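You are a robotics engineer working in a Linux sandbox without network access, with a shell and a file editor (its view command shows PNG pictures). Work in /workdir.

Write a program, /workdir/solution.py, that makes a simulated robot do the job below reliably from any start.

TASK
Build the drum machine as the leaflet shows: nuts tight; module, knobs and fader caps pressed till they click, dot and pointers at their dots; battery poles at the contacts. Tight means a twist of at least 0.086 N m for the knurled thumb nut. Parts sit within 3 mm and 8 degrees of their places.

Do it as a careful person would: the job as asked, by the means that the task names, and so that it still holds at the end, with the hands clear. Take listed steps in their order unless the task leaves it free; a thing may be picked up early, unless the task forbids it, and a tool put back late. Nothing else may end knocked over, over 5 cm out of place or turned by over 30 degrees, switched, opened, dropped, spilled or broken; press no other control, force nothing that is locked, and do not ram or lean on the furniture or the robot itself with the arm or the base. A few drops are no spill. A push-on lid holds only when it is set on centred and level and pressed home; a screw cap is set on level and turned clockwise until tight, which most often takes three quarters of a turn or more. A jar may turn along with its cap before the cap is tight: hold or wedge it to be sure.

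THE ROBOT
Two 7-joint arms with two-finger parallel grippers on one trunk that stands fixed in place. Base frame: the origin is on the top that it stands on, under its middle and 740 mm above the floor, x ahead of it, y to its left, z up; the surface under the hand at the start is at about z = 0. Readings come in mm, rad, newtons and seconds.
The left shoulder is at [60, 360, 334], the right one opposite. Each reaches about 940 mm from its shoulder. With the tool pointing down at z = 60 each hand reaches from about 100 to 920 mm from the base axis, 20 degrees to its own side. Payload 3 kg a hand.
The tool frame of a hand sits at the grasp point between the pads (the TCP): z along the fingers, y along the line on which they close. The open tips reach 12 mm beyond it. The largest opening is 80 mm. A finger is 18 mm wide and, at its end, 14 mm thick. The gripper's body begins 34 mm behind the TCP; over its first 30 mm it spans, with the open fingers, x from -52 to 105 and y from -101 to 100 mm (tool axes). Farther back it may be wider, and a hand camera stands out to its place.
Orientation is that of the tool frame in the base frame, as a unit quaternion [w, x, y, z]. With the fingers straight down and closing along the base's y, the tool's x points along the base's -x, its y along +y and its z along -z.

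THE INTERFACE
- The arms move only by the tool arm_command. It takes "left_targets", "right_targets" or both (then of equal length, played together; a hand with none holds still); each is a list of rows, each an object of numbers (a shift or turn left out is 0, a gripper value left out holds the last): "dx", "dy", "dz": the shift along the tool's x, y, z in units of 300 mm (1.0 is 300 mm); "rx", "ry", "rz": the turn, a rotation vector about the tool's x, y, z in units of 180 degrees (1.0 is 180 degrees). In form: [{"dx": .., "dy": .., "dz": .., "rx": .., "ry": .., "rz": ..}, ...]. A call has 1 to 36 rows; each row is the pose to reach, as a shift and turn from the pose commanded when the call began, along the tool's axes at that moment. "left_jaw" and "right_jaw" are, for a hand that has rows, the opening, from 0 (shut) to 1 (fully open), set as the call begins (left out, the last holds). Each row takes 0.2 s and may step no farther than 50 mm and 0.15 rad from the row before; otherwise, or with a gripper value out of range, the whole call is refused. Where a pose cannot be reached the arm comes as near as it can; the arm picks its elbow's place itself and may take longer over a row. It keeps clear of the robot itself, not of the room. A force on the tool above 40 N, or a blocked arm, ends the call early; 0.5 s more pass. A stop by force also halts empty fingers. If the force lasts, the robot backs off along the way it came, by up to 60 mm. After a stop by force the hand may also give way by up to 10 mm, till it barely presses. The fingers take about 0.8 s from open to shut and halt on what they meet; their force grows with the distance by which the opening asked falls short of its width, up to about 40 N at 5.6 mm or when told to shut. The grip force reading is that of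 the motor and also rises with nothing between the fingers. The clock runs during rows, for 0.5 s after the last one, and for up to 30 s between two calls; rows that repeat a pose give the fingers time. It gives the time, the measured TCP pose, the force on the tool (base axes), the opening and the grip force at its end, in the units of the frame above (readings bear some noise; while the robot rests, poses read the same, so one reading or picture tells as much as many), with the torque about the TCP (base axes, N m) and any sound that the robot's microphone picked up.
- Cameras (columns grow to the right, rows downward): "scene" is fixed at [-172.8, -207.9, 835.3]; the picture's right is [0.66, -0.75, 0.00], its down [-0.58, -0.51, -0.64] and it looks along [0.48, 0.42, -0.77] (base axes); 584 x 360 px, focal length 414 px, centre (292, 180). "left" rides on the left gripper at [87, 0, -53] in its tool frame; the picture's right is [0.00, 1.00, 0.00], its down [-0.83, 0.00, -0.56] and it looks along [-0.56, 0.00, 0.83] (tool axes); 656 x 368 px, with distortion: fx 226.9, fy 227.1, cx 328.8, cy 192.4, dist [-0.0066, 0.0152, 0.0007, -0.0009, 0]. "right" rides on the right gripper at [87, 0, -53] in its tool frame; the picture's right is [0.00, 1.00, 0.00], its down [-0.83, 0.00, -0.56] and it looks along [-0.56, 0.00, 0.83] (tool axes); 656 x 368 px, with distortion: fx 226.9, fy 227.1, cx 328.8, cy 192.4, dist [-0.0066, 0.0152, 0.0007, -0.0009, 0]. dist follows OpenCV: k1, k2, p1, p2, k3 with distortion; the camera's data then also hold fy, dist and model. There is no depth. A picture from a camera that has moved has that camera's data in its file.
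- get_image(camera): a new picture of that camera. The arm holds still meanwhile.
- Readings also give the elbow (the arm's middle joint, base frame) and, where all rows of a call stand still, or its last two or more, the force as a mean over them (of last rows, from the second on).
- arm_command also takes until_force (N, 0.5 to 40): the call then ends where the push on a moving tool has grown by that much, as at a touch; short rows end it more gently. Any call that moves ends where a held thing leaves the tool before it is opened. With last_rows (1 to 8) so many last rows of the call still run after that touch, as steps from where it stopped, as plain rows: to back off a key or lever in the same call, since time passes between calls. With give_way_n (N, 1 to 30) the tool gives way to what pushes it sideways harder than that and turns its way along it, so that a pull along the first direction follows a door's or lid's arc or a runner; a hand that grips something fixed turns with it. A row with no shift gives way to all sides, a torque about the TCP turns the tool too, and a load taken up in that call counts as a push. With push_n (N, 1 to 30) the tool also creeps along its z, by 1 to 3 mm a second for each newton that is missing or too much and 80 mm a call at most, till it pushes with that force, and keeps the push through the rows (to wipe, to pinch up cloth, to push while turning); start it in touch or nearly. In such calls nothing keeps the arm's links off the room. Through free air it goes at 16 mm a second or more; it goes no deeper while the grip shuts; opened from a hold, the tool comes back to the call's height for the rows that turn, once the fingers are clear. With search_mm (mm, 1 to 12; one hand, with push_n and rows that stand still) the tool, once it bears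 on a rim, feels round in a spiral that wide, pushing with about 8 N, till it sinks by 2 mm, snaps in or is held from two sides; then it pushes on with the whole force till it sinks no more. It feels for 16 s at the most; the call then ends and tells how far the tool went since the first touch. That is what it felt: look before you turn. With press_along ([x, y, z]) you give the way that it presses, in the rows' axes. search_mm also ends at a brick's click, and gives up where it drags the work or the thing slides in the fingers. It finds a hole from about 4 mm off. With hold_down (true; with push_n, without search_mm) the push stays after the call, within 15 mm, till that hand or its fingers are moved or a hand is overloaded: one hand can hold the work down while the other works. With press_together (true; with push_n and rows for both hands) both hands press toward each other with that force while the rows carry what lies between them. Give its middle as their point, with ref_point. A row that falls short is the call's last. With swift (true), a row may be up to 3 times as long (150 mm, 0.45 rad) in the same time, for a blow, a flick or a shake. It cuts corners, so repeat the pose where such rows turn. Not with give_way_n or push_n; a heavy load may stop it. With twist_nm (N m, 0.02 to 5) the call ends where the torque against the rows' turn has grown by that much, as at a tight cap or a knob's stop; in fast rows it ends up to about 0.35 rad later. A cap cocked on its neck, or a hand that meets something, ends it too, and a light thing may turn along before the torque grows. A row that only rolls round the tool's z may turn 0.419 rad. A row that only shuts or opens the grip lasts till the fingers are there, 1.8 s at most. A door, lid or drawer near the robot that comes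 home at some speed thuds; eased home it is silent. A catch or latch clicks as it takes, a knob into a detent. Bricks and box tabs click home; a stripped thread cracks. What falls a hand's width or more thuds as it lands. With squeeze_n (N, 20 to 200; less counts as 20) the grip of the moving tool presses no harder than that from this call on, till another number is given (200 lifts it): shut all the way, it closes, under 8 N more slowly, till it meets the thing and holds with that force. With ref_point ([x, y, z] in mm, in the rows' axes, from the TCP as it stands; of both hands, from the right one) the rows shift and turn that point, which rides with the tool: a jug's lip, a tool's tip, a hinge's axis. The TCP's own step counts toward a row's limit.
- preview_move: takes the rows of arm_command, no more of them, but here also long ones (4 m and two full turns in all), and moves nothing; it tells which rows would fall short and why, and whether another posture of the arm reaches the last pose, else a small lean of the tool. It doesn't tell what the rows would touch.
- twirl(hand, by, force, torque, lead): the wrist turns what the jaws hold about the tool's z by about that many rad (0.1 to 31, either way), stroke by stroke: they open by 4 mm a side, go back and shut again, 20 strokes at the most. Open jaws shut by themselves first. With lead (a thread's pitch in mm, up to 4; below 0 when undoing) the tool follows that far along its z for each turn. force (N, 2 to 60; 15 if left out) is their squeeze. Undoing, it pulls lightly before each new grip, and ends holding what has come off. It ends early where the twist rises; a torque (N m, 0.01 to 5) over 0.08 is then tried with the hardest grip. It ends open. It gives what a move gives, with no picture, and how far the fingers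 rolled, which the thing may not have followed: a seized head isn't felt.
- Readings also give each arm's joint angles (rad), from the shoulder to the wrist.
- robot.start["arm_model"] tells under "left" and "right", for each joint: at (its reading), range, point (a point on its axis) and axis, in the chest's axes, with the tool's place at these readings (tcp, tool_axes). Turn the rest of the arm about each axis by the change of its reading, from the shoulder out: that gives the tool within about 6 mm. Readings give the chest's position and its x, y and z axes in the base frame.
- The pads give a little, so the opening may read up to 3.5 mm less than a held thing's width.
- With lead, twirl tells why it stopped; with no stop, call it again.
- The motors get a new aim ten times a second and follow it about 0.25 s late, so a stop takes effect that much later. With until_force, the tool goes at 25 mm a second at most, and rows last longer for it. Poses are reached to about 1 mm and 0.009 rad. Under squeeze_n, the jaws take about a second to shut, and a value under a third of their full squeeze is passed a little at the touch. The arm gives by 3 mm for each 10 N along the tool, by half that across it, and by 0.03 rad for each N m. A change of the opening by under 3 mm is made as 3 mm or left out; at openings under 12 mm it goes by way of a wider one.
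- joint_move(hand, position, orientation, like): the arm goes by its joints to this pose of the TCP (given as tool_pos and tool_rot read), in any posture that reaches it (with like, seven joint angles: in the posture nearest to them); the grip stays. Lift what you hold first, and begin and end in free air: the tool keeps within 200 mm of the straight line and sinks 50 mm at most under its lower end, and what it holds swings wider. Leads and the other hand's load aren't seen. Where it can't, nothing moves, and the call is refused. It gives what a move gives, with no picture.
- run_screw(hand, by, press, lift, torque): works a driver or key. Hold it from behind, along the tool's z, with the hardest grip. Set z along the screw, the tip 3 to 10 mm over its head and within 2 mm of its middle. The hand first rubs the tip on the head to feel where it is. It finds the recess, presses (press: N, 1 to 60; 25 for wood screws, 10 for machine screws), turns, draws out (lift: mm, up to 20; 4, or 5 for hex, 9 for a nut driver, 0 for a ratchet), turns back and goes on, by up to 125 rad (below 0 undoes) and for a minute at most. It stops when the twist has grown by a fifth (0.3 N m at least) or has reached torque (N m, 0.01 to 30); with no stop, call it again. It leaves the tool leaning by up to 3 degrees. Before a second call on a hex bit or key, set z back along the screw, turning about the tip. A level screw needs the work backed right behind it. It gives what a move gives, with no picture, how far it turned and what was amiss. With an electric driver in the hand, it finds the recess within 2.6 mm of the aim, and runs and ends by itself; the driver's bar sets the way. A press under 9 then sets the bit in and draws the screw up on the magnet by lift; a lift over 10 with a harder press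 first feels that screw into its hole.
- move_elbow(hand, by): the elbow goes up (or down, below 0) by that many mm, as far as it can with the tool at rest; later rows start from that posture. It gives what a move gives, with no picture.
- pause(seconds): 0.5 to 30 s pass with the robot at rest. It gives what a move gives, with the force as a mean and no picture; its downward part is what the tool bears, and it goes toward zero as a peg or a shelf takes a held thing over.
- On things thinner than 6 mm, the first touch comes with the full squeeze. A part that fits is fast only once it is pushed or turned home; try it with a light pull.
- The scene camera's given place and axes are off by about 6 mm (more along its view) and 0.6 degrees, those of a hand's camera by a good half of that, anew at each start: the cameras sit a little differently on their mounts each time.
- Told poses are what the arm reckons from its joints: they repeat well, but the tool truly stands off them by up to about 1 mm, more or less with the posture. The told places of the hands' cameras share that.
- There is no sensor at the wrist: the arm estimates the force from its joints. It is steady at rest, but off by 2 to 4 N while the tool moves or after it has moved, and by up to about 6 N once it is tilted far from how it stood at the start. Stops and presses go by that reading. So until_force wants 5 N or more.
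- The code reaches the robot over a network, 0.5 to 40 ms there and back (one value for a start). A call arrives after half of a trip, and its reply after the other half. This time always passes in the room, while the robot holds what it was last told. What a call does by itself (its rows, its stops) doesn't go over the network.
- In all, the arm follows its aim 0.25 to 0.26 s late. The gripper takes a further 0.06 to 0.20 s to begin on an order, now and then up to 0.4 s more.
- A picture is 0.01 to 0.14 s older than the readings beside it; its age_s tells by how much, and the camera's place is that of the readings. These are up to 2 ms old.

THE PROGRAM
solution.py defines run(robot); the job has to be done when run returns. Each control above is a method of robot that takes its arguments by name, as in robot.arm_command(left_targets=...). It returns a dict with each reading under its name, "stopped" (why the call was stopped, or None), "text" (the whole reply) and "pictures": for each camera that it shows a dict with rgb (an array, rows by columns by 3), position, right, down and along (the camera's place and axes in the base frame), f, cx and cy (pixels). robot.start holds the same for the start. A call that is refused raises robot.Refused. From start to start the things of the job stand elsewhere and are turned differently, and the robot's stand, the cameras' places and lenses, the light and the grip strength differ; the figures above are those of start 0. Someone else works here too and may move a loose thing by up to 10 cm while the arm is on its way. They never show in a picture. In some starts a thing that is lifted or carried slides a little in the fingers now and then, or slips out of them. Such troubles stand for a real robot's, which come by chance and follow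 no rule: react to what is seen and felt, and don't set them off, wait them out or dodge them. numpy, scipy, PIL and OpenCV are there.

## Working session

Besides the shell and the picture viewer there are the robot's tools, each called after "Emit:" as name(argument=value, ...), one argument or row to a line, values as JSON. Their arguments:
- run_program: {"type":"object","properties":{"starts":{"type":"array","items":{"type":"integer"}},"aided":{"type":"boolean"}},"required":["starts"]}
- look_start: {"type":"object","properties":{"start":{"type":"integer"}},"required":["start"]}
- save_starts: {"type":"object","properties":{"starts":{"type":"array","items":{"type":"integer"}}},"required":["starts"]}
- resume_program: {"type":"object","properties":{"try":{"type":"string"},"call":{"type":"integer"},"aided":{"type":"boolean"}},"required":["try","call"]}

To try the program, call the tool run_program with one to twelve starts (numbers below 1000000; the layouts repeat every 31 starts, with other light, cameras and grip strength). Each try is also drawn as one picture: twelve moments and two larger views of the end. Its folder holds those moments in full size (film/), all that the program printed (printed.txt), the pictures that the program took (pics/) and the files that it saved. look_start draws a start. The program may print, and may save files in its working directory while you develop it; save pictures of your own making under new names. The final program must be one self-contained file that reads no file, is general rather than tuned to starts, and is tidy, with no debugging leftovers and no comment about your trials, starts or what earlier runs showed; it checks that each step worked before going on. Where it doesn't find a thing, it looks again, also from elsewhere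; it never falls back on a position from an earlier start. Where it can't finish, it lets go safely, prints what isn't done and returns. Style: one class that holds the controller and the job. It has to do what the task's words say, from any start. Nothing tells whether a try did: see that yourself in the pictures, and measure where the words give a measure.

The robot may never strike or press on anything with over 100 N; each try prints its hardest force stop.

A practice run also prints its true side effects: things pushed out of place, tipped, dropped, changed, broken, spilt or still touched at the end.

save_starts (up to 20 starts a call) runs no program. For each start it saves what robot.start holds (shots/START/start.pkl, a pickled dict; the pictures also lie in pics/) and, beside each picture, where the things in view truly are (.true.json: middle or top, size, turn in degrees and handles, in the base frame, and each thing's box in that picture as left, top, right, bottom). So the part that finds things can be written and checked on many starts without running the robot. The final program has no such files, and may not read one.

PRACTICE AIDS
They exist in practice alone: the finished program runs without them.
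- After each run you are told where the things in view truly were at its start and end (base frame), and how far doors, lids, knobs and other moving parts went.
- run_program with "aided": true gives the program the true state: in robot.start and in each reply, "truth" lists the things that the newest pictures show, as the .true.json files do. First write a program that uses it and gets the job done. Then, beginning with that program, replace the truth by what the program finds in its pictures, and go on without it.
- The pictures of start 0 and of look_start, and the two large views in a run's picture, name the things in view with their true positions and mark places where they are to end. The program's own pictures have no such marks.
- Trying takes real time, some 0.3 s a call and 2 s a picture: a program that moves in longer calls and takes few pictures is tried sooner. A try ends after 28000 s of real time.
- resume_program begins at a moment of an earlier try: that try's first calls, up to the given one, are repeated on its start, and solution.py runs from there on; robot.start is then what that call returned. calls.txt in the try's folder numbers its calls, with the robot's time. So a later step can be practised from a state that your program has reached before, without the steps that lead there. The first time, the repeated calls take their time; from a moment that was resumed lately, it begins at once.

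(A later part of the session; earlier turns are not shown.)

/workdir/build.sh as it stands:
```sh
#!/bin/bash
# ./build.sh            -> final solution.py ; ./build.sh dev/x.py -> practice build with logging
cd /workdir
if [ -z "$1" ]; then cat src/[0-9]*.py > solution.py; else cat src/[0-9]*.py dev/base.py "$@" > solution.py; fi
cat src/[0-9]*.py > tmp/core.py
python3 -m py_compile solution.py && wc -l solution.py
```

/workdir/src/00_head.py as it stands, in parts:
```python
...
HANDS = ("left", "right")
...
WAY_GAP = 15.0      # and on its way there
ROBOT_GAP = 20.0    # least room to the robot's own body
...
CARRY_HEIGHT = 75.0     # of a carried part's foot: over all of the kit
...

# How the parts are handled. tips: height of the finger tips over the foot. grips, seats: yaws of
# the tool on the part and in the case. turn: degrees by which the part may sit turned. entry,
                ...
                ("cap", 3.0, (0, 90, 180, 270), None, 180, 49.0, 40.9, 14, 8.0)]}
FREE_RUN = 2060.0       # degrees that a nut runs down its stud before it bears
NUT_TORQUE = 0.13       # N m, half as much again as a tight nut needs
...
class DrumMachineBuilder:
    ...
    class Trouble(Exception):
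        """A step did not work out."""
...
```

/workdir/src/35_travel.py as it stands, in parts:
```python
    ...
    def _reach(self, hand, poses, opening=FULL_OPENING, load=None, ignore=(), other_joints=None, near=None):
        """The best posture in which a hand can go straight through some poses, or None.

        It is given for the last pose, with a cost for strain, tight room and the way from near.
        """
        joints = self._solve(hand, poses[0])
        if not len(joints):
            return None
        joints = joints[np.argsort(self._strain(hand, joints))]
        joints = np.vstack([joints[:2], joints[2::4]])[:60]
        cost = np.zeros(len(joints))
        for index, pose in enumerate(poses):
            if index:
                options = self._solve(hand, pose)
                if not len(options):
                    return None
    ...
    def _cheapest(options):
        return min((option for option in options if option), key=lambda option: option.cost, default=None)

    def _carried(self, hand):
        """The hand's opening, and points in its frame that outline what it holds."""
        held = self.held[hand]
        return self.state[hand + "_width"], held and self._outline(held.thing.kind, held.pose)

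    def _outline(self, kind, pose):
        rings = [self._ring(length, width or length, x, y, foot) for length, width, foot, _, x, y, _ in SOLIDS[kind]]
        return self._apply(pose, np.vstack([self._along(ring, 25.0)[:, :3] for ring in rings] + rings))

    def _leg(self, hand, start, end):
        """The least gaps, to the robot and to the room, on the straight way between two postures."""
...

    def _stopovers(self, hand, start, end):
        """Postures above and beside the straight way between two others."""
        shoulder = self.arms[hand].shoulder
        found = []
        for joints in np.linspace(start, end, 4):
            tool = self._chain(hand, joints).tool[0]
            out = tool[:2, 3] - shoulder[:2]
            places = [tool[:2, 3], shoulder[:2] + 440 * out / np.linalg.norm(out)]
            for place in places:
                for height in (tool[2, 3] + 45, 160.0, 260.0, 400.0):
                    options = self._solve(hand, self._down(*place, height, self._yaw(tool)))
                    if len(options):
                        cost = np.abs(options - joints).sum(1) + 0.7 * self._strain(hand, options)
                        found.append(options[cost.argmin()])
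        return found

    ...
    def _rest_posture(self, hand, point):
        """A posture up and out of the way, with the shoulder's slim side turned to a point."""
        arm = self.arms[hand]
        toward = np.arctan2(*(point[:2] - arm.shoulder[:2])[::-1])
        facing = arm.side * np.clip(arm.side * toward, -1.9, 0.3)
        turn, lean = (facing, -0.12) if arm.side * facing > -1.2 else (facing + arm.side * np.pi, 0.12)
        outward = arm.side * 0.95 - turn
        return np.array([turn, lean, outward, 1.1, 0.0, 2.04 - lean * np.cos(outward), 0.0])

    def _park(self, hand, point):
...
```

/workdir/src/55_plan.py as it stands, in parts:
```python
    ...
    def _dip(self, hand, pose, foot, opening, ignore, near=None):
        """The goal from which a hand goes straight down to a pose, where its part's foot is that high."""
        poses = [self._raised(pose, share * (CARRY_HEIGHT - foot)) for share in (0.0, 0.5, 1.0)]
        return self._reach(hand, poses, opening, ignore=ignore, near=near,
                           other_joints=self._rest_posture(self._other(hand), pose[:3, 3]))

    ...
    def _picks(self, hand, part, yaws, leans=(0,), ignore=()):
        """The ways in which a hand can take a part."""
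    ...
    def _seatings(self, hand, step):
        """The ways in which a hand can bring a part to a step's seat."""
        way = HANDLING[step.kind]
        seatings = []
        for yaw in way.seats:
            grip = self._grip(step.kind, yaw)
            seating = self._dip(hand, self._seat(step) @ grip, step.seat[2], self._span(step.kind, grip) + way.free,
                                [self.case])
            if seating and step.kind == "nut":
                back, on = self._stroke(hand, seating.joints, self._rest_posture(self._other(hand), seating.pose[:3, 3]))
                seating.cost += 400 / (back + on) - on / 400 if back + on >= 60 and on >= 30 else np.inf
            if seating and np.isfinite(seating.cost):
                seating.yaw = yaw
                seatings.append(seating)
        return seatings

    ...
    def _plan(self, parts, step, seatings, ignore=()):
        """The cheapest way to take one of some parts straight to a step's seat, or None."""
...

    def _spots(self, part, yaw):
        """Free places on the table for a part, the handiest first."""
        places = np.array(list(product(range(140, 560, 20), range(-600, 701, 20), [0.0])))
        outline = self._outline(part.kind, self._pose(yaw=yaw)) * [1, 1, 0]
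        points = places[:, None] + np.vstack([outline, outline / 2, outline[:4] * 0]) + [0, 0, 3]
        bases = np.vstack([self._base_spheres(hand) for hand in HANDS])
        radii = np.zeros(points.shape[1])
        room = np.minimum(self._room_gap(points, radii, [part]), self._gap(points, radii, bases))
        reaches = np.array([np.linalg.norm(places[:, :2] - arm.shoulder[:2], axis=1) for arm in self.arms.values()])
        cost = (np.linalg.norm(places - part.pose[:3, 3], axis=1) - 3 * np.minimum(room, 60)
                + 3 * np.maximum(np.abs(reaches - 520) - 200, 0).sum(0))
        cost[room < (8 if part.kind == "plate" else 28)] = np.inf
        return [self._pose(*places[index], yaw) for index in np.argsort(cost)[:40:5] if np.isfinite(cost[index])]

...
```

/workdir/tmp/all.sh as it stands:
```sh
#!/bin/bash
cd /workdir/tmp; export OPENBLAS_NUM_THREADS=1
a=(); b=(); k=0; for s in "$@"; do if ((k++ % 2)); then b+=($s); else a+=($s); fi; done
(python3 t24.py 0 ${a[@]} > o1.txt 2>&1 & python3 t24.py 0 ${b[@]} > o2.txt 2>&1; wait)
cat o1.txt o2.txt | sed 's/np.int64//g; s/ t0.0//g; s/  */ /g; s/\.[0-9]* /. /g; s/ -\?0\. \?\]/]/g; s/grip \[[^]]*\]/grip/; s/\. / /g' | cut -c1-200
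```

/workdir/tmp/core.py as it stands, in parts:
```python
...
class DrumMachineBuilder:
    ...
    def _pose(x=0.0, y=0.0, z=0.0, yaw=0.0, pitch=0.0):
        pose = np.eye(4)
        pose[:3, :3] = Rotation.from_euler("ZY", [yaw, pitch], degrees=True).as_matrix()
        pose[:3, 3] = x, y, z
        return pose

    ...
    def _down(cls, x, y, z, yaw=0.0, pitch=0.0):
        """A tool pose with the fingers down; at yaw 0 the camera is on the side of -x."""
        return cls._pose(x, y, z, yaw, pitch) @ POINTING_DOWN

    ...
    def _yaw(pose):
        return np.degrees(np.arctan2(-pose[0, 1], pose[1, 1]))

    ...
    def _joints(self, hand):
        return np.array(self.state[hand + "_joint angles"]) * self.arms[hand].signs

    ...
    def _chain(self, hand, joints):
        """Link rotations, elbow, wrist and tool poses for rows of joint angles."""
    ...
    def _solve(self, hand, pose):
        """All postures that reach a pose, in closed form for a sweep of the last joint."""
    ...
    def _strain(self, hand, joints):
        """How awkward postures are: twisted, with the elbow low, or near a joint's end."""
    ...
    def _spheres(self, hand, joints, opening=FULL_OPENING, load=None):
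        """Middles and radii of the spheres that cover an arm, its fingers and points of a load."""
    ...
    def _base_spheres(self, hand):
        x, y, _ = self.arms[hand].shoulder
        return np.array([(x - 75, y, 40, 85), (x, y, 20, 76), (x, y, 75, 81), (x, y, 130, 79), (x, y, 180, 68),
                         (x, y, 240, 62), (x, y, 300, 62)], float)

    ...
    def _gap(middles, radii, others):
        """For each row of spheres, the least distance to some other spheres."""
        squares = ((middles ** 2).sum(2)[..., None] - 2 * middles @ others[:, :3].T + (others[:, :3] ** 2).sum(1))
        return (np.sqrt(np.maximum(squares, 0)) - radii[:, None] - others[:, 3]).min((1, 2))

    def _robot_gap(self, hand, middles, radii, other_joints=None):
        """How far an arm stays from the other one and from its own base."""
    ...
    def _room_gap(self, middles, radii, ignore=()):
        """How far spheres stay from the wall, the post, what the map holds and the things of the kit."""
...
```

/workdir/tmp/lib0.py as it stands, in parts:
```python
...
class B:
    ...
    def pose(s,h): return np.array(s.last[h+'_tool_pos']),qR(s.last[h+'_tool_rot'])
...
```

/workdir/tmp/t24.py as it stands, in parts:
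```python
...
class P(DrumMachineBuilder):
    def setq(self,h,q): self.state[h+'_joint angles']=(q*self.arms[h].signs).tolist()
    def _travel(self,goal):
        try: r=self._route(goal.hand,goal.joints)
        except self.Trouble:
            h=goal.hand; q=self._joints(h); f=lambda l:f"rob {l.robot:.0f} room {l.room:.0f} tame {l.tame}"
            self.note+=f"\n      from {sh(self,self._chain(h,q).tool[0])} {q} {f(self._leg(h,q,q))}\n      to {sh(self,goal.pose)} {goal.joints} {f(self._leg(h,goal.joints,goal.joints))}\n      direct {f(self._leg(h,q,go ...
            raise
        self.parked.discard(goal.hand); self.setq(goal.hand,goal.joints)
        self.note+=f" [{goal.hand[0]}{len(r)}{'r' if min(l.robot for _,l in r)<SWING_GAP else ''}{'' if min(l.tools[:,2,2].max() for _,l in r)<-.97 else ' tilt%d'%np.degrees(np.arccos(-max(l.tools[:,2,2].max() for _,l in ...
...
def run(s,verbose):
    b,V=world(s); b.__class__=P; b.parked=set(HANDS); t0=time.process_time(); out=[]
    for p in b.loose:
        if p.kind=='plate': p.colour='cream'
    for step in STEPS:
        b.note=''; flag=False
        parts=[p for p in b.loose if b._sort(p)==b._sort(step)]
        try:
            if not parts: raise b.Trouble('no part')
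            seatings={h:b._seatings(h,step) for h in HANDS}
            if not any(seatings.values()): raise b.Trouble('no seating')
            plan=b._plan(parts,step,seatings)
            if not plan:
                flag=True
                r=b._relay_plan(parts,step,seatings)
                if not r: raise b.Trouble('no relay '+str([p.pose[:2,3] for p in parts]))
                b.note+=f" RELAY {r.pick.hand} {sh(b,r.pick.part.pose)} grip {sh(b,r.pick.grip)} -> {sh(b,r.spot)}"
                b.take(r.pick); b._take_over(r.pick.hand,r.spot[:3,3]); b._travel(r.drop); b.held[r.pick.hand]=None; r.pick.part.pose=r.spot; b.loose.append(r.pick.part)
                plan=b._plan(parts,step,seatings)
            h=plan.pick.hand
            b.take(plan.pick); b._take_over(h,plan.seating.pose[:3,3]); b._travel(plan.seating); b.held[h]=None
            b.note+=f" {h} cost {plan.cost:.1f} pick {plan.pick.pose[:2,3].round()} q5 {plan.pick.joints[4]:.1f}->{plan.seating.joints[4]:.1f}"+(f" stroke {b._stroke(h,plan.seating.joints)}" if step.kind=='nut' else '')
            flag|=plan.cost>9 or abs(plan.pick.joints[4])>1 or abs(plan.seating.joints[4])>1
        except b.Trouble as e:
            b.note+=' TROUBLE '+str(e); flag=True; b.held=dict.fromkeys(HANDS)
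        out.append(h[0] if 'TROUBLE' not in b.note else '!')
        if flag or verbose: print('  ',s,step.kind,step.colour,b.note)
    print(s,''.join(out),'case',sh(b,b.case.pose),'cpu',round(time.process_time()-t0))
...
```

```bash
cd /workdir && python3 - <<'EOF'
p='src/35_travel.py'; s=open(p).read()
a=s.index("    def _stopovers"); b=s.index("    def _travel")
s=s[:a]+'''    def _stopovers(self, hand, start, end, count):
        """Postures with the tool down and room about them, scattered along the way between two others."""
        random = np.random.default_rng(count)
        found = []
        for share in np.clip(random.uniform(-0.25, 1.25, count), 0, 1):
            scatter = random.uniform(0, count / 200)
            joints = start + share * (end - start)
            tool = self._chain(hand, joints).tool[0]
            x, y, yaw = [*tool[:2, 3], self._yaw(tool)] + scatter * random.normal(0, [130, 130, 40])
            height = max(tool[2, 3], 2 * CARRY_HEIGHT * random.uniform(0.6, 1.0)) + 300 * random.uniform() ** 2
            options = self._solve(hand, self._down(x, y, min(height, 600), yaw))
            if len(options):
                joints = joints + scatter * random.normal(0, 0.4, 7)
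                found.append(options[(np.abs(options - joints).sum(1) + 0.3 * self._strain(hand, options)).argmin()])
        found = np.reshape(found, (-1, 7))
        middles, radii = self._spheres(hand, found, *self._carried(hand))
        return found[(self._robot_gap(hand, middles, radii) > ROBOT_GAP + 15) & (self._room_gap(middles, radii) > WAY_GAP)]

    def _route(self, hand, goal):
        """The quickest chain of postures to a goal whose legs are all clear, as (posture, leg)."""
        start = self._joints(hand)
        ends = [self._leg(hand, joints, joints) for joints in (start, goal)]
        nodes = np.array([start, goal])
        legs = {}
        for count, longest in ((0, np.inf), (50, np.inf), (200, 1.5), (300, 1.2)):
            if count:
                nodes = np.vstack([nodes, self._stopovers(hand, start, goal, count)])
            places = self._chain(hand, nodes).tool[:, :3, 3]
            spans = np.abs(nodes[:, None] - nodes).max(2)
            costs = 1.0 + spans + 0.002 * np.linalg.norm(places[:, None] - places, axis=2)
            costs[spans > longest] = np.inf
            for _ in range(1 + count):
                before = shortest_path(costs, indices=0, return_predecessors=True)[1]
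                if before[1] < 0:
                    break
                chain = [1]
                while chain[0]:
                    chain.insert(0, before[chain[0]])
                pairs = list(zip(chain, chain[1:]))
                for pair in pairs:
                    leg = legs[pair] = legs.get(pair) or self._leg(hand, *nodes[list(pair)])
                    tight = [ends[node] for node in pair if node < 2]
                    if (not leg.tame or leg.room < min([WAY_GAP] + [end.room - 1.5 for end in tight])
                            or leg.robot < min([ROBOT_GAP + 12] + [end.robot - 3 for end in tight])):
                        costs[pair] = np.inf
                if all(np.isfinite(costs[pair]) for pair in pairs):
                    return [(nodes[pair[1]], legs[pair]) for pair in pairs]
        raise self.Trouble(f"the {hand} hand has no clear way")

'''+s[b:]
s=s.replace('''        joints = self._solve(hand, poses[0])
        if not len(joints):''','''        joints = self._solve(hand, poses[0])
        joints = joints[np.abs(joints[:, 2]) < 1.8]
        if not len(joints):''')
s=s.replace('''        facing = arm.side * np.clip(arm.side * toward, -1.9, 0.3)
        turn, lean = (facing, -0.12) if arm.side * facing > -1.2 else (facing + arm.side * np.pi, 0.12)
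        outward = arm.side * 0.95 - turn
        return np.array([turn, lean, outward, 1.1, 0.0, 2.04 - lean * np.cos(outward), 0.0])
''','''        turn = arm.side * np.clip(arm.side * toward, -1.7, 0.3)
        outward = arm.side * 0.95 - turn
        return np.array([turn, -0.12, outward, 1.1, 0.0, 2.04 + 0.12 * np.cos(outward), 0.0])
''')
open(p,'w').write(s)

p='src/55_plan.py'; s=open(p).read()
s=s.replace('''        seatings = []
        for yaw in way.seats:
''','''        beside = step.kind == "pad" and any(
            other.seat[1:] == step.seat[1:] and abs(other.seat[0] - step.seat[0]) < 50 for other in self.done)
        seatings = []
        for yaw in way.grips[::2 if beside else 1]:
''')
a=s.index("    def _spots"); 
s=s[:a]+'''    def _spots(self, part, yaw, hands):
        """Free places on the table for a part, the handiest first for some hands."""
        places = np.array(list(product(range(140, 560, 20), range(-600, 701, 20), [0.0])))
        outline = self._outline(part.kind, self._pose(yaw=yaw)) * [1, 1, 0]
        points = places[:, None] + np.vstack([outline, outline / 2, outline[:1] * 0]) + [0, 0, 3]
        radii = np.zeros(points.shape[1])
        bases = np.vstack([self._base_spheres(hand) for hand in HANDS])
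        room = np.minimum(self._room_gap(points, radii, [part]), self._gap(points, radii, bases))
        cost = np.linalg.norm(places - part.pose[:3, 3], axis=1) - 3 * np.minimum(room, 60)
        for hand in HANDS:
            reach = np.linalg.norm(places[:, :2] - self.arms[hand].shoulder[:2], axis=1)
            cost += 3 * np.maximum(320 - reach, (reach - 730) * (hand in hands)).clip(0)
        cost += 3 * np.maximum(220 - np.linalg.norm(places, axis=1), 0)
        cost[room < (8 if part.kind == "plate" else 28)] = np.inf
        return [self._pose(*places[index], yaw) for index in np.argsort(cost)[:30:5] if np.isfinite(cost[index])]

    def _relay_plan(self, parts, step, seatings):
        """A way to set one of some parts down where it can be taken straight to a step's seat, or None."""
        yaws = range(0, 360, 30 if step.kind in ("nut", "knob", "pad") else 90)
        picks = [pick for hand in HANDS for part in parts
                 for pick in self._picks(hand, part, yaws, (0, -15, 15, -28, 30, 48))]
        finisher = self._cheapest(seatings["left"] + seatings["right"]).hand
        for pick, turn in product(sorted(picks, key=lambda pick: pick.cost)[:5], (0, 30, -30, 90, -90, 180)):
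            relays = []
            for spot in self._spots(pick.part, self._yaw(pick.part.pose) + turn, (pick.hand, finisher)):
                drop = self._dip(pick.hand, spot @ pick.grip, 0.0, pick.opening, [pick.part], pick.joints)
                plan = drop and self._plan([SimpleNamespace(kind=step.kind, pose=spot)], step, seatings, [pick.part])
                if plan:
                    relays.append(SimpleNamespace(pick=pick, drop=drop, spot=spot, cost=drop.cost + plan.cost
                                                  + 0.3 * np.abs(drop.joints - pick.joints).sum()))
            if relays:
                return self._cheapest(relays)
        return None
'''
open(p,'w').write(s)
p='src/00_head.py'; s=open(p).read()
a=s.index("# How the parts are handled"); b=s.index("FREE_RUN =")
s=s[:a]+'''# How the parts are handled. tips: height of the finger tips over the foot. grips: yaws of the tool
# on the part. turn: degrees by which the part may sit turned. entry, rest: height of the foot where
# the part meets its seat, and where it is let go or pressed. push: newtons that make it click.
# free: by how much the jaws open to let go of it.
HANDLING = {kind: SimpleNamespace(tips=tips, grips=grips, turn=turn, entry=entry, rest=rest, push=push, free=free)
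            for kind, tips, grips, turn, entry, rest, push, free in [
                ("module", 7.5, (0, 180), 360, 24.0, 18.2, 24, 5.0),
                ("battery", 10.0, (0, 180), 360, 28.0, 18.0, 0, 3.8),
                ("pad", 11.0, (0, 90, 180, 270), 90, 36.0, 30.0, 0, 5.0),
                ("plate", 5.5, (0, 180), 360, 52.0, 36.0, 0, 8.0),
                ("nut", 3.0, range(0, 360, 30), 30, 47.0, 43.5, 0, 9.0),
                ("knob", 5.0, (35, 50, 130, 145, 215, 230, 310, 325), 360, 52.0, 41.3, 24, 6.0),
                ("cap", 3.0, (0, 90, 180, 270), 180, 49.0, 40.9, 14, 8.0)]}
'''+s[b:]
open(p,'w').write(s)
EOF
./build.sh; cd tmp; sed -i 's/b.held\[h\]=None$/b.held[h]=None; b.done.append(step)/' t24.py; sed -i "s/flag|=plan.cost>9 or.*/flag|=plan.cost>9 or max(abs(plan.pick.joints[4]),abs(plan.seating.joints[4]))>.7 or any(c in b.note for c in ('4]','5]','4r','5r','6]','6r'))/" t24.py;  ./all.sh $(seq 0 15) | sed 's/ tilt1[45]//g; s/\[l1\] //g; s/\[r1\] //g'
```

```text
1184 solution.py
 0 battery orange RELAY left [464 356.] y-48 grip y-90 -> [420 460.] y-48 [l3] left cost 3 pick [420 460.] q5 0.0->1.2
 0 pad blue [l4] [r2] [r1r] right cost 2 pick [133 75.] q5 0.0->-0.0
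 0 pad blue RELAY right [477 -61.] y24 grip y180 t15 -> [500 -40.] y24 [r2r] [r1r] right cost 1 pick [500 -40.] q5 -0.0->-0.0
 0 plate cream [r3] [l2] [l4] left cost 7 pick [223 587.] q5 2.4->1.1
 0 nut yellow [r1 tilt31] [l1]
 from [ 181 -122 90 ] y-60 [ 1 0 -1 2 -2 -0 -1.87] rob 100 room 34 tame True
 to [244 372 90 ] y-150 [-2 -1 -1 1 -1 1 -1.89] rob 38 room 20 tame True
 direct rob -79 room -65 tame False other [ 0 -0 0 1 0 2.] held True
 TROUBLE the right hand has no clear way
0 llrrrrrrllrr!rrrlrr case [319 280.] y-90 cpu 17
 2 plate cream [r2] [l2] [l1r] left cost 6 pick [141 624.] q5 2.4->2.6
 2 nut yellow TROUBLE no seating
2 lrrrrrrrllrr!rrrrrr case [319 285.] y-90 cpu 8
 4 battery orange RELAY left [439 7.] y-102 grip y90 -> [440 220.] y-102 left cost 0 pick [440 220.] q5 0.0->-0.0
 4 pad blue [l1r] [l2r] left cost 6 pick [ 212 -262.] q5 0.0->1.2
 4 pad yellow [l2]
 from [ 333 -275 98 ] y-72 [-1 0 -0 1 0 0 0.08] rob 104 room 26 tame True
 to [217 145 98 ] y-171 [-0 0 -1 2 -2 -0 -1.84] rob 98 room 20 tame True
 direct rob 98 room 7 tame True other [ 0 -0 -1 1 0 2.] held True
 TROUBLE the left hand has no clear way
4 lllllll!rrrllllllll case [269 87.] y-171 cpu 12
 6 battery orange [r2] [l2] [l2] left cost 5 pick [567 396.] q5 0.0->2.5
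 6 pad red RELAY left [ 324 -262.] y54 grip y-120 -> [240 -80.] y54 left cost 0 pick [240 -80.] q5 0.0->0.0
 6 pad blue RELAY right [ 176 -301.] y18 grip y60 t48 -> [ 360 -140.] y18 [l2] [r2] [r1 tilt47] [r1 tilt47] right cost 0 pick [ 360 -140.] q5 0.0->-0.0
 6 plate cream [l2] [l5r] left cost 6 pick [344 422.] q5 -2.6->1.2
 6 knob black TROUBLE no part
6 rlllllrllrrrlrr!rrr case [230 91.] y4 cpu 17
 8 pad red RELAY left [ 451 -111.] y54 grip y-90 t15 -> [ 460 -120.] y54 left cost 1 pick [ 460 -120.] q5 0.0->-0.0
 8 pad red RELAY right [ 156 -498.] y60 grip y-60 t15 -> [160 -60.] y60 [l2]
 from [ 308 -779 681.24] y-54 t6 [ 0 -0 -1 1 0 2.] rob 389 room 244 tame True
 to [ 177 -498 99.92] y-0 t15 [-0 0 0 2 2 -0 -3.31] rob 43 room 31 tame True
 direct rob 43 room -31 tame False other [-1 -0 2 1 0 1.] held False
 TROUBLE the right hand has no clear way
 8 pad blue RELAY left [ 201 -311.] y42 grip y180 t15 -> [ 260 -300.] y42 [l2] left cost 0 pick [ 260 -300.] q5 0.0->-0.0
 8 pad yellow [l2] [r2] [r2] right cost 5 pick [ 395 -404.] q5 0.0->2.6
 8 knob teal RELAY right [ 419 -462.] y-166 grip y90 -> [ 440 -420.] y-166 right cost 0 pick [ 440 -420.] q5 0.0->-0.0
8 lllll!lrrrllrrrrrrr case [312 -88.] y-90 cpu 17
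 10 battery orange [l2] [l2] left cost 4 pick [525 606.] q5 0.0->2.5
 10 pad blue [l4] [r2] [l1r] [r2r] right cost 3 pick [ 73 153.] q5 -0.2->-0.0
 10 pad red RELAY left [489 320.] y66 grip y-90 -> [440 60.] y66 [r2] [l2] [l2] [r2] [r2r] right cost 3 pick [440 60.] q5 0.0->-0.3
 10 pad yellow RELAY right [159 187.] y18 grip y120 -> [220 80.] y18 [l1r] [r1r] right cost 0 pick [220 80.] q5 0.0->-0.0
 10 plate cream [r2] [l2] [l1r] left cost 7 pick [221 545.] q5 2.9->2.6
 10 nut yellow TROUBLE no seating
 10 knob black TROUBLE no relay [array([ 410.25, -710.93])]
 10 cap orange RELAY right [450 268.] y114 grip y-90 t15 -> [460 260.] y114 [l1r] right cost 1 pick [460 260.] q5 0.0->0.0
10 llrrrrrrllrr!rr!rrr case [319 284.] y-89 cpu 13
 12 module purple RELAY left [478 481.] y84 grip y-90 -> [340 60.] y84 [l2] left cost 2 pick [340 60.] q5 -0.0->0.0
 12 battery orange [l2] left cost 4 pick [398 452.] q5 -0.0->-2.5
 12 pad blue RELAY left [365 -80.] y6 grip y-90 t15 -> [320 0.] y6 [l1 tilt24] [l2] [r2] right cost 2 pick [320.] q5 -0.0->-0.0
 12 pad red RELAY right [172 255.] y30 grip y120 -> [360 40.] y30 [r1r] [r1r] [r1r] right cost 1 pick [360 40.] q5 0.0->-0.3
 12 pad blue RELAY left [ 79 -18.] y60 grip y-90 t48 -> [300 -20.] y150 [r2r] [l2] [l1 tilt48] [l2] [r2] [r1r] right cost 3 pick [300 -20.] q5 -0.0->0.0
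 12 pad yellow [l1r] [r2r] [r1r tilt31] right cost 4 pick [111 -96.] q5 2.4->0.0
 12 plate cream [r2] [l2] [l4r] left cost 7 pick [246 573.] q5 2.3->1.0
 12 nut yellow [l1]
 from [184 77 90 ] y180 [ 1 0 0 2 -0 0 -1.85] rob 135 room 69 tame True
 to [245 371 90 ] y-149 [-2 -1 -1 1 -1 1 -1.91] rob 39 room 20 tame True
 direct rob -83 room -59 tame False other [ 0 -0 0 1 0 2.] held True
 TROUBLE the right hand has no clear way
 12 cap orange RELAY right [391 130.] y60 grip y-0 t15 -> [400 80.] y60 [l1r] right cost 0 pick [400 80.] q5 -0.0->0.0
12 llrrrrrrllrr!rrrrrr case [322 280.] y-89 cpu 19
 14 nut yellow RELAY left [ 510 -290.] y-0 grip y-90 t15 -> [ 520 -260.] y-0 [l3] [r2] [r2] right cost 3 pick [ 520 -260.] q5 -0.0->0 stroke ((95), (160))
14 lrrllrrlllllrrrrrrr case [316 106.] y-90 cpu 11
 1 battery orange RELAY left [468 161.] y78 grip y-90 -> [460 300.] y108 left cost 1 pick [460 300.] q5 -0.1->0.0
 1 plate cream RELAY left [277 418.] y121 grip y-90 t30 -> [340 400.] y121 [r2] [l2] [l1 tilt30] [l1 tilt29] [l2] left cost 4 pick [315 385.] q5 -2.4->0.0
 1 nut yellow RELAY left [ 112 -217.] y-0 grip y-90 t15 -> [ 200 -140.] y-0 [l2] left cost 4 pick [ 200 -140.] q5 -0.0->2 stroke ((15), (240))
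1 lllllllrlllllllllll case [319 84.] y-89 cpu 11
 3 pad red [r1 tilt20] [r2] right cost 4 pick [ 169 -135.] q5 -2.4->0.0
 3 nut yellow [l2] left cost 4 pick [ 298 -210.] q5 0.0->2 stroke ((20), (235))
 3 knob teal RELAY left [ 414 -271.] y-98 grip y30 t15 -> [ 440 -220.] y-98 left cost 0 pick [ 440 -220.] q5 0.0->0.0
3 lrrrrrrllllllllllrr case [316 92.] y-90 cpu 12
 5 battery orange RELAY left [477 199.] y54 grip y-90 -> [460 280.] y54 left cost 0 pick [460 280.] q5 -0.0->-0.0
 5 nut yellow RELAY right [ 535 -362.] y-0 grip y60 t15 -> [ 500 -220.] y-0 [l2] [r2] [r2] [r2] right cost 1 pick [ 500 -220.] q5 -0.0->0 stroke ((0), (250))
 5 knob teal RELAY right [ 484 -331.] y-18 grip y-120 t15 -> [ 420 -240.] y-18 [r2] right cost 0 pick [ 420 -240.] q5 0.0->0.0
5 llllllllrrrlrrrrrrr case [310 31.] y-90 cpu 12
 7 module purple RELAY left [481 316.] y48 grip y-90 -> [ 380 -120.] y48 [l2] left cost 1 pick [ 380 -120.] q5 -0.0->0.0
 7 pad red [r1 tilt25] [r2] right cost 4 pick [ 244 -170.] q5 2.4->0.0
 7 plate cream [l2] left cost 3 pick [371 416.] q5 0.0->0.8
 7 cap orange TROUBLE no relay [array([483.55, 123.96])]
7 llrrrrrlllllrrrrrr! case [319 166.] y-90 cpu 11
 9 pad yellow [r1 tilt24] [r2] right cost 4 pick [ 219 -171.] q5 -2.4->-0.0
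 9 pad blue [r2] [r2r] right cost 5 pick [ 380 -236.] q5 -2.8->-0.0
 9 pad yellow [r1r tilt25] [r2r] right cost 4 pick [106 -90.] q5 2.4->-0.0
 9 plate cream RELAY right [252 415.] y-127 grip y-90 t15 -> [340 360.] y-127 [r2r] [r1r] [r1r] right cost 1 pick [363 342.] q5 -0.0->0.0
 9 nut yellow [r2] [l2]
 from [ 164 -200 90 ] y-120 [-1 0 -0 2 0 0.] rob 59 room 52 tame True
 to [ 91 127 90 ] y92 [-2 0 1 2 2 -0 0.86] rob 83 room 20 tame True
 direct rob 59 room -17 tame True other [ 0 -0 -1 1 0 2.] held True
 TROUBLE the left hand has no clear way
 9 nut yellow RELAY left [ 587 -113.] y-0 grip y60 t15 -> [ 540 -180.] y-0 [l2] [r2] [r2] right cost 3 pick [ 540 -180.] q5 -0.0->0 stroke ((60), (195))
 9 cap orange RELAY right [ 518 -108.] y126 grip y-90 -> [ 460 -160.] y126 right cost 0 pick [ 460 -160.] q5 -0.0->0.0
9 llrrrrrrrr!lrrrrrrr case [209 112.] y-147 cpu 14
 11 pad red RELAY right [77 49.] y36 grip y180 t28 -> [ 300 -160.] y6 [l2] [r2] [r1 tilt28] [r1 tilt28] right cost 1 pick [ 300 -160.] q5 0.0->-0.0
 11 pad red RELAY right [ 626 -179.] y18 grip y60 t15 -> [ 540 -200.] y18 [r2] [r2] right cost 0 pick [ 540 -200.] q5 0.0->-0.0
 11 pad yellow RELAY left [ 91 -71.] y84 grip y180 t15 -> [ 260 -100.] y84 [r2] [l2] [l2] [r2] right cost 1 pick [ 260 -100.] q5 -0.0->0.0
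 11 nut yellow RELAY right [ 536 -324.] y-0 grip y60 t15 -> [ 540 -300.] y30 [r2] [r2] right cost 2 pick [ 540 -300.] q5 0.0->-0 stroke ((125), (130))
 11 knob black RELAY left [ 56 -239.] y-45 grip y-60 t28 -> [ 220 -120.] y-15 [r2] [l3] [l1 tilt28] [l1 tilt28] left cost 1 pick [ 220 -120.] q5 0.0->0.0
 11 knob black TROUBLE no relay [array([ 405.28, -832.46])]
11 rrrlrrrrlllrrll!lrr case [312 95.] y-91 cpu 20
 13 pad red RELAY right [126 8.] y-0 grip y150 -> [140 -20.] y-0 [l2] [r2] right cost 0 pick [140 -20.] q5 0.0->-0.0
13 lllllrrlrrrrrrrrrrl case [301 84.] y-93 cpu 11
 15 battery orange RELAY left [455 263.] y138 grip y90 -> [460 220.] y138 left cost 2 pick [460 220.] q5 0.1->0.0
 15 pad yellow [l3] left cost 2 pick [443 133.] q5 -0.0->0.8
 15 plate cream [l2] [r3r] [l1r] [r3r] right cost 8 pick [259 393.] q5 -0.8->-0.0
15 lllllrllrrrlrrrrrrr case [306 95.] y-89 cpu 11
```

```bash
cd /workdir && ls && wc -l src/*.py && cat build.sh && cat src/00_head.py
```

```text
__pycache__
build.sh
dev
lg.sh
pics
runs
shots
solution.py
src
start0
tmp
  153 src/00_head.py
   69 src/10_geom.py
   80 src/20_kin.py
   69 src/25_room.py
   50 src/30_motion.py
  167 src/35_travel.py
  167 src/40_vision.py
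   44 src/45_case.py
  207 src/48_find.py
   62 src/50_survey.py
  113 src/55_plan.py
    3 src/99_run.py
 1184 total
#!/bin/bash
# ./build.sh            -> final solution.py ; ./build.sh dev/x.py -> practice build with logging
cd /workdir
if [ -z "$1" ]; then cat src/[0-9]*.py > solution.py; else cat src/[0-9]*.py dev/base.py "$@" > solution.py; fi
cat src/[0-9]*.py > tmp/core.py
python3 -m py_compile solution.py && wc -l solution.py
"""Builds the drum machine kit with two arms, from their cameras and force readings alone.

Lengths are in mm, joint angles in rad and yaws in degrees. A pose is a 4x4 matrix in the base
frame. The case's frame lies on the table under its middle, with x along the row of knobs and y
toward them; a part's frame lies under its middle and is parallel to the case's once it is fitted.
"""
from itertools import product
from types import SimpleNamespace

import cv2
import numpy as np
from scipy import ndimage
from scipy.sparse.csgraph import shortest_path
from scipy.spatial.transform import Rotation

HANDS = ("left", "right")
POINTING_DOWN = np.diag([-1.0, 1.0, -1.0, 1.0])
ON_TABLE = np.eye(6)[[0, 1, 5]]     # the twists that a standing thing can make
TIP = 12.0          # finger tips beyond the tool's origin
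FINGER = 14.0       # thickness of a finger at its end
FULL_OPENING = 80.0
CAMERA = np.array([87.0, 0.0, -53.0])
GAMMA = 2.2         # of the pictures
SURVEY_HEIGHT = 440.0
SURVEY_SPOTS = {"left": [(230, 650), (440, 640), (650, 520), (650, 190), (400, 270), (170, 160)],
                "right": [(170, -140), (390, -60), (650, -120), (650, -430), (440, -400), (270, -520)]}

ROOM_GAP = 2.5      # least room to other things where a hand works
WAY_GAP = 15.0      # and on its way there
ROBOT_GAP = 20.0    # least room to the robot's own body
SWING_GAP = 55.0    # and what a move by the joints needs
GRIP_ROOM = 6.0     # between each open finger and the part that it is to take
CARRY_HEIGHT = 75.0     # of a carried part's foot: over all of the kit
ATTEMPTS = 14       # at each step of the job

# The arm stretched upright, from the shoulder: elbow, wrist from the elbow, tool from the wrist.
UPPER_ARM = np.array([82.5, 0.0, 316.0])
FOREARM = np.array([-82.5, 0.0, 384.0])
WRIST = np.array([-88.0, 0.0, 207.0])

# Spheres that cover an arm and its hand, as (link, x, y, z, radius). Link 2 is placed from the
# shoulder, 3 from the elbow, 4 and 5 from the wrist and 6 is the tool's frame.
ARM_SPHERES = np.array(
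    [(0, 0, y, 0, 58) for y in (-62, 62)] + [(2, 0, 0, z, 60) for z in (110, 210)]
    + [(2, 82, y, 316, 58) for y in (-50, 50)] + [(3, -82, 0, z, 58) for z in (80, 150)]
    + [(4, 0, 55, -120, 42), (4, 0, 62, -10, 52), (5, 0, 0, 0, 52)]
    + [(6, 0, 0, z, 48) for z in (-240, -185, -130)] + [(6, 0, y, -66, 32) for y in (-72, -36, 0, 36, 72)]
    + [(6, 0, y, z, 16) for y in (-87, 87) for z in (-48, -85)]
    + [(6, -32, 0, -65, 22), (6, 55, 0, -70, 20), (6, 92, 0, -66, 21)], float)
# Those of a shut finger, as (x, y, z, radius) in the tool's frame.
FINGER_SPHERES = np.array([(-4, 7, 5, 7.5), (4, 7, 5, 7.5), (0, 9, -7, 10), (0, 14, -22, 14)], float)
# The camera's post between the arms.
POST_SPHERES = np.array([(0, 0, 0, 53), (0, 0, 40, 46)]
                        + [(x, y, 91, 16) for x in range(-123, 58, 18) for y in (-14, 14)]
                        + [(-0.255 * z, 0, 100 + z, 22) for z in range(0, 900, 30)], float)

# The map of the room: its corner, cell size and extent, and the heights at which it is carved.
MAP_CORNER = np.array([-100.0, -1000.0])
MAP_CELL = 5.0
MAP_SHAPE = (200, 420)
MAP_LEVELS = np.r_[0:130:10, 140:300:20].astype(float)
LEAFLET_LEAN = 27.0

# The kit, in the case's frame.
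SWITCHES = [(x, y) for y in (-18.0, -64.0) for x in (-43.0, 0.0, 43.0)]
STUDS = [(-92.0, 75.0), (92.0, -75.0), (92.0, 75.0), (-92.0, -75.0)]
SHAFTS = [(x, 68.0) for x in (-54.0, -18.0, 18.0, 54.0)]
STEMS = [(-87.0, -13.0), (87.0, 12.0)]
SOCKET = (46.0, 29.0)
HOLDER = (-32.0, 29.0)
HANDLE = (0.0, 29.0)

# The job in the leaflet's order: each part's kind and colour, and where its foot is to be.
STEPS = [SimpleNamespace(kind=kind, colour=colour, seat=(*place, height)) for kind, colours, places, height in [
    ("module", ["purple"], [SOCKET], 17.2),
    ("battery", ["orange"], [HOLDER], 18.0),
    ("pad", ["blue", "yellow", "red", "red", "blue", "yellow"], SWITCHES, 28.0),
    ("plate", ["cream"], [(0.0, 0.0)], 36.0),
    ("nut", ["yellow"] * 4, STUDS, 39.0),
    ("knob", ["black", "teal", "black", "teal"], SHAFTS, 40.0),
    ("cap", ["orange"] * 2, STEMS, 40.0)] for colour, place in zip(colours, places)]

# How the parts are handled. tips: height of the finger tips over the foot. grips: yaws of the tool
# on the part. turn: degrees by which the part may sit turned. entry, rest: height of the foot where
# the part meets its seat, and where it is let go or pressed. push: newtons that make it click.
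# free: by how much the jaws open to let go of it.
HANDLING = {kind: SimpleNamespace(tips=tips, grips=grips, turn=turn, entry=entry, rest=rest, push=push, free=free)
            for kind, tips, grips, turn, entry, rest, push, free in [
                ("module", 7.5, (0, 180), 360, 24.0, 18.2, 24, 5.0),
                ("battery", 10.0, (0, 180), 360, 28.0, 18.0, 0, 3.8),
                ("pad", 11.0, (0, 90, 180, 270), 90, 36.0, 30.0, 0, 5.0),
                ("plate", 5.5, (0, 180), 360, 52.0, 36.0, 0, 8.0),
                ("nut", 3.0, range(0, 360, 30), 30, 47.0, 43.5, 0, 9.0),
                ("knob", 5.0, (35, 50, 130, 145, 215, 230, 310, 325), 360, 52.0, 41.3, 24, 6.0),
                ("cap", 3.0, (0, 90, 180, 270), 180, 49.0, 40.9, 14, 8.0)]}
FREE_RUN = 2060.0       # degrees that a nut runs down its stud before it bears
NUT_TORQUE = 0.13       # N m, half as much again as a tight nut needs
PITCH = 0.8

# Solids as (length, width, foot, top, x, y, radius of the edges); a width of 0 makes a cylinder.
SOLIDS = {
    "pad": [(30.0, 30.0, 0.0, 17.6, 0, 0, 1.5), (34.0, 34.0, 0.0, 2.5, 0, 0, 0.3)],
    "nut": [(17.4, 0, 0.0, 12.0, 0, 0, 0.5)],
    "knob": [(18.3, 0, 0.0, 17.0, 0, 0, 0.5)],
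    "cap": [(20.0, 13.0, 0.0, 14.0, 0, 0, 0.5)],
    "module": [(39.7, 17.6, 5.5, 15.1, 0, 0, 0.7)],
    "battery": [(45.6, 25.6, 0.0, 17.1, 1.5, 0, 2.0)],
    "plate": [(207.7, 179.9, 0.0, 3.1, 0, 0, 0.0), (55.8, 17.8, 3.1, 17.7, *HANDLE, 0.0)],
    "case": [(11.6, 185.5, 0.0, 38.7, x, 0, 1.5) for x in (-111.2, 111.2)] + [(210.0, 181.7, 0.0, 35.2, 0, 0, 0.0)],
}
# Colours beside the table's own, as (least hue, greatest hue, least saturation); see _tint.
COLOURS = {"red": (-12, 14, 0.7), "orange": (-55, 10, 0.3), "yellow": (-88, -51, 0.27), "blue": (95, 135, 0.35),
           "teal": (140, 181, 0.22), "purple": (45, 80, 0.33)}
# The small parts: how many there are of each, and by how many degrees each can turn and look the same.
STOCK = {("module", "purple"): 1, ("battery", "orange"): 1, ("pad", "red"): 2, ("pad", "blue"): 2,
         ("pad", "yellow"): 2, ("nut", "yellow"): 4, ("knob", "black"): 2, ("knob", "teal"): 2, ("cap", "orange"): 2}
SYMMETRY = {"pad": 90, "cap": 180, "module": 180, "battery": 180, "nut": 0, "knob": 0}
# Marks that tell which way a part faces: points on them, and the tint that they stand out by.
MARKS = {
    "module": ([(-12.5 + x, y, 15.1) for x in (-2, 0, 2) for y in (-2, 0, 2)], (0, -1, 0)),
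    "battery": ([(x, y, 17.1) for x in (-19, -16) for y in (-7, 0, 7)], (-1, 1, 0)),
    "knob": ([(x, y, 17.0) for x in (-0.7, 0, 0.7) for y in (4, 5, 6, 7, 8)], (0, 0, 1)),
}
# Where a part's colour does not cover all of it.
COLOURED = {"battery": [(36.0, 25.6, 0.0, 17.1, 6.0, 0, 0.0)]}
# The case with all that it may come to hold.
BULK = {"case": [(234.0, 186.0, 0.0, 39.0, 0, 0, 0.0), (202.0, 168.0, 39.0, 54.0, 0, 0, 0.0),
                 (127.0, 19.0, 54.0, 57.0, 0, 68.0, 0.0)]}


class DrumMachineBuilder:
    """The controller of the two arms and the assembly job."""

    class Trouble(Exception):
        """A step did not work out."""

    def __init__(self, robot):
        self.robot = robot
        self.state = robot.start
        self.arms = {hand: self._read_arm(hand) for hand in HANDS}
        self.aim = {hand: self._tool(hand) for hand in HANDS}
        self.mount = {camera: np.zeros(6) for camera in (*HANDS, "scene")}
        self.held = dict.fromkeys(HANDS)
        self.parked = set()
        self.clicks = 0
        self.table_tint = {}
        self.case = None
        self.loose = []
        self.done = []
        self.wall = 700.0
        self.solid = np.ones((len(MAP_LEVELS), *MAP_SHAPE), bool)
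        self.distances = np.zeros(self.solid.shape, np.float32)
```

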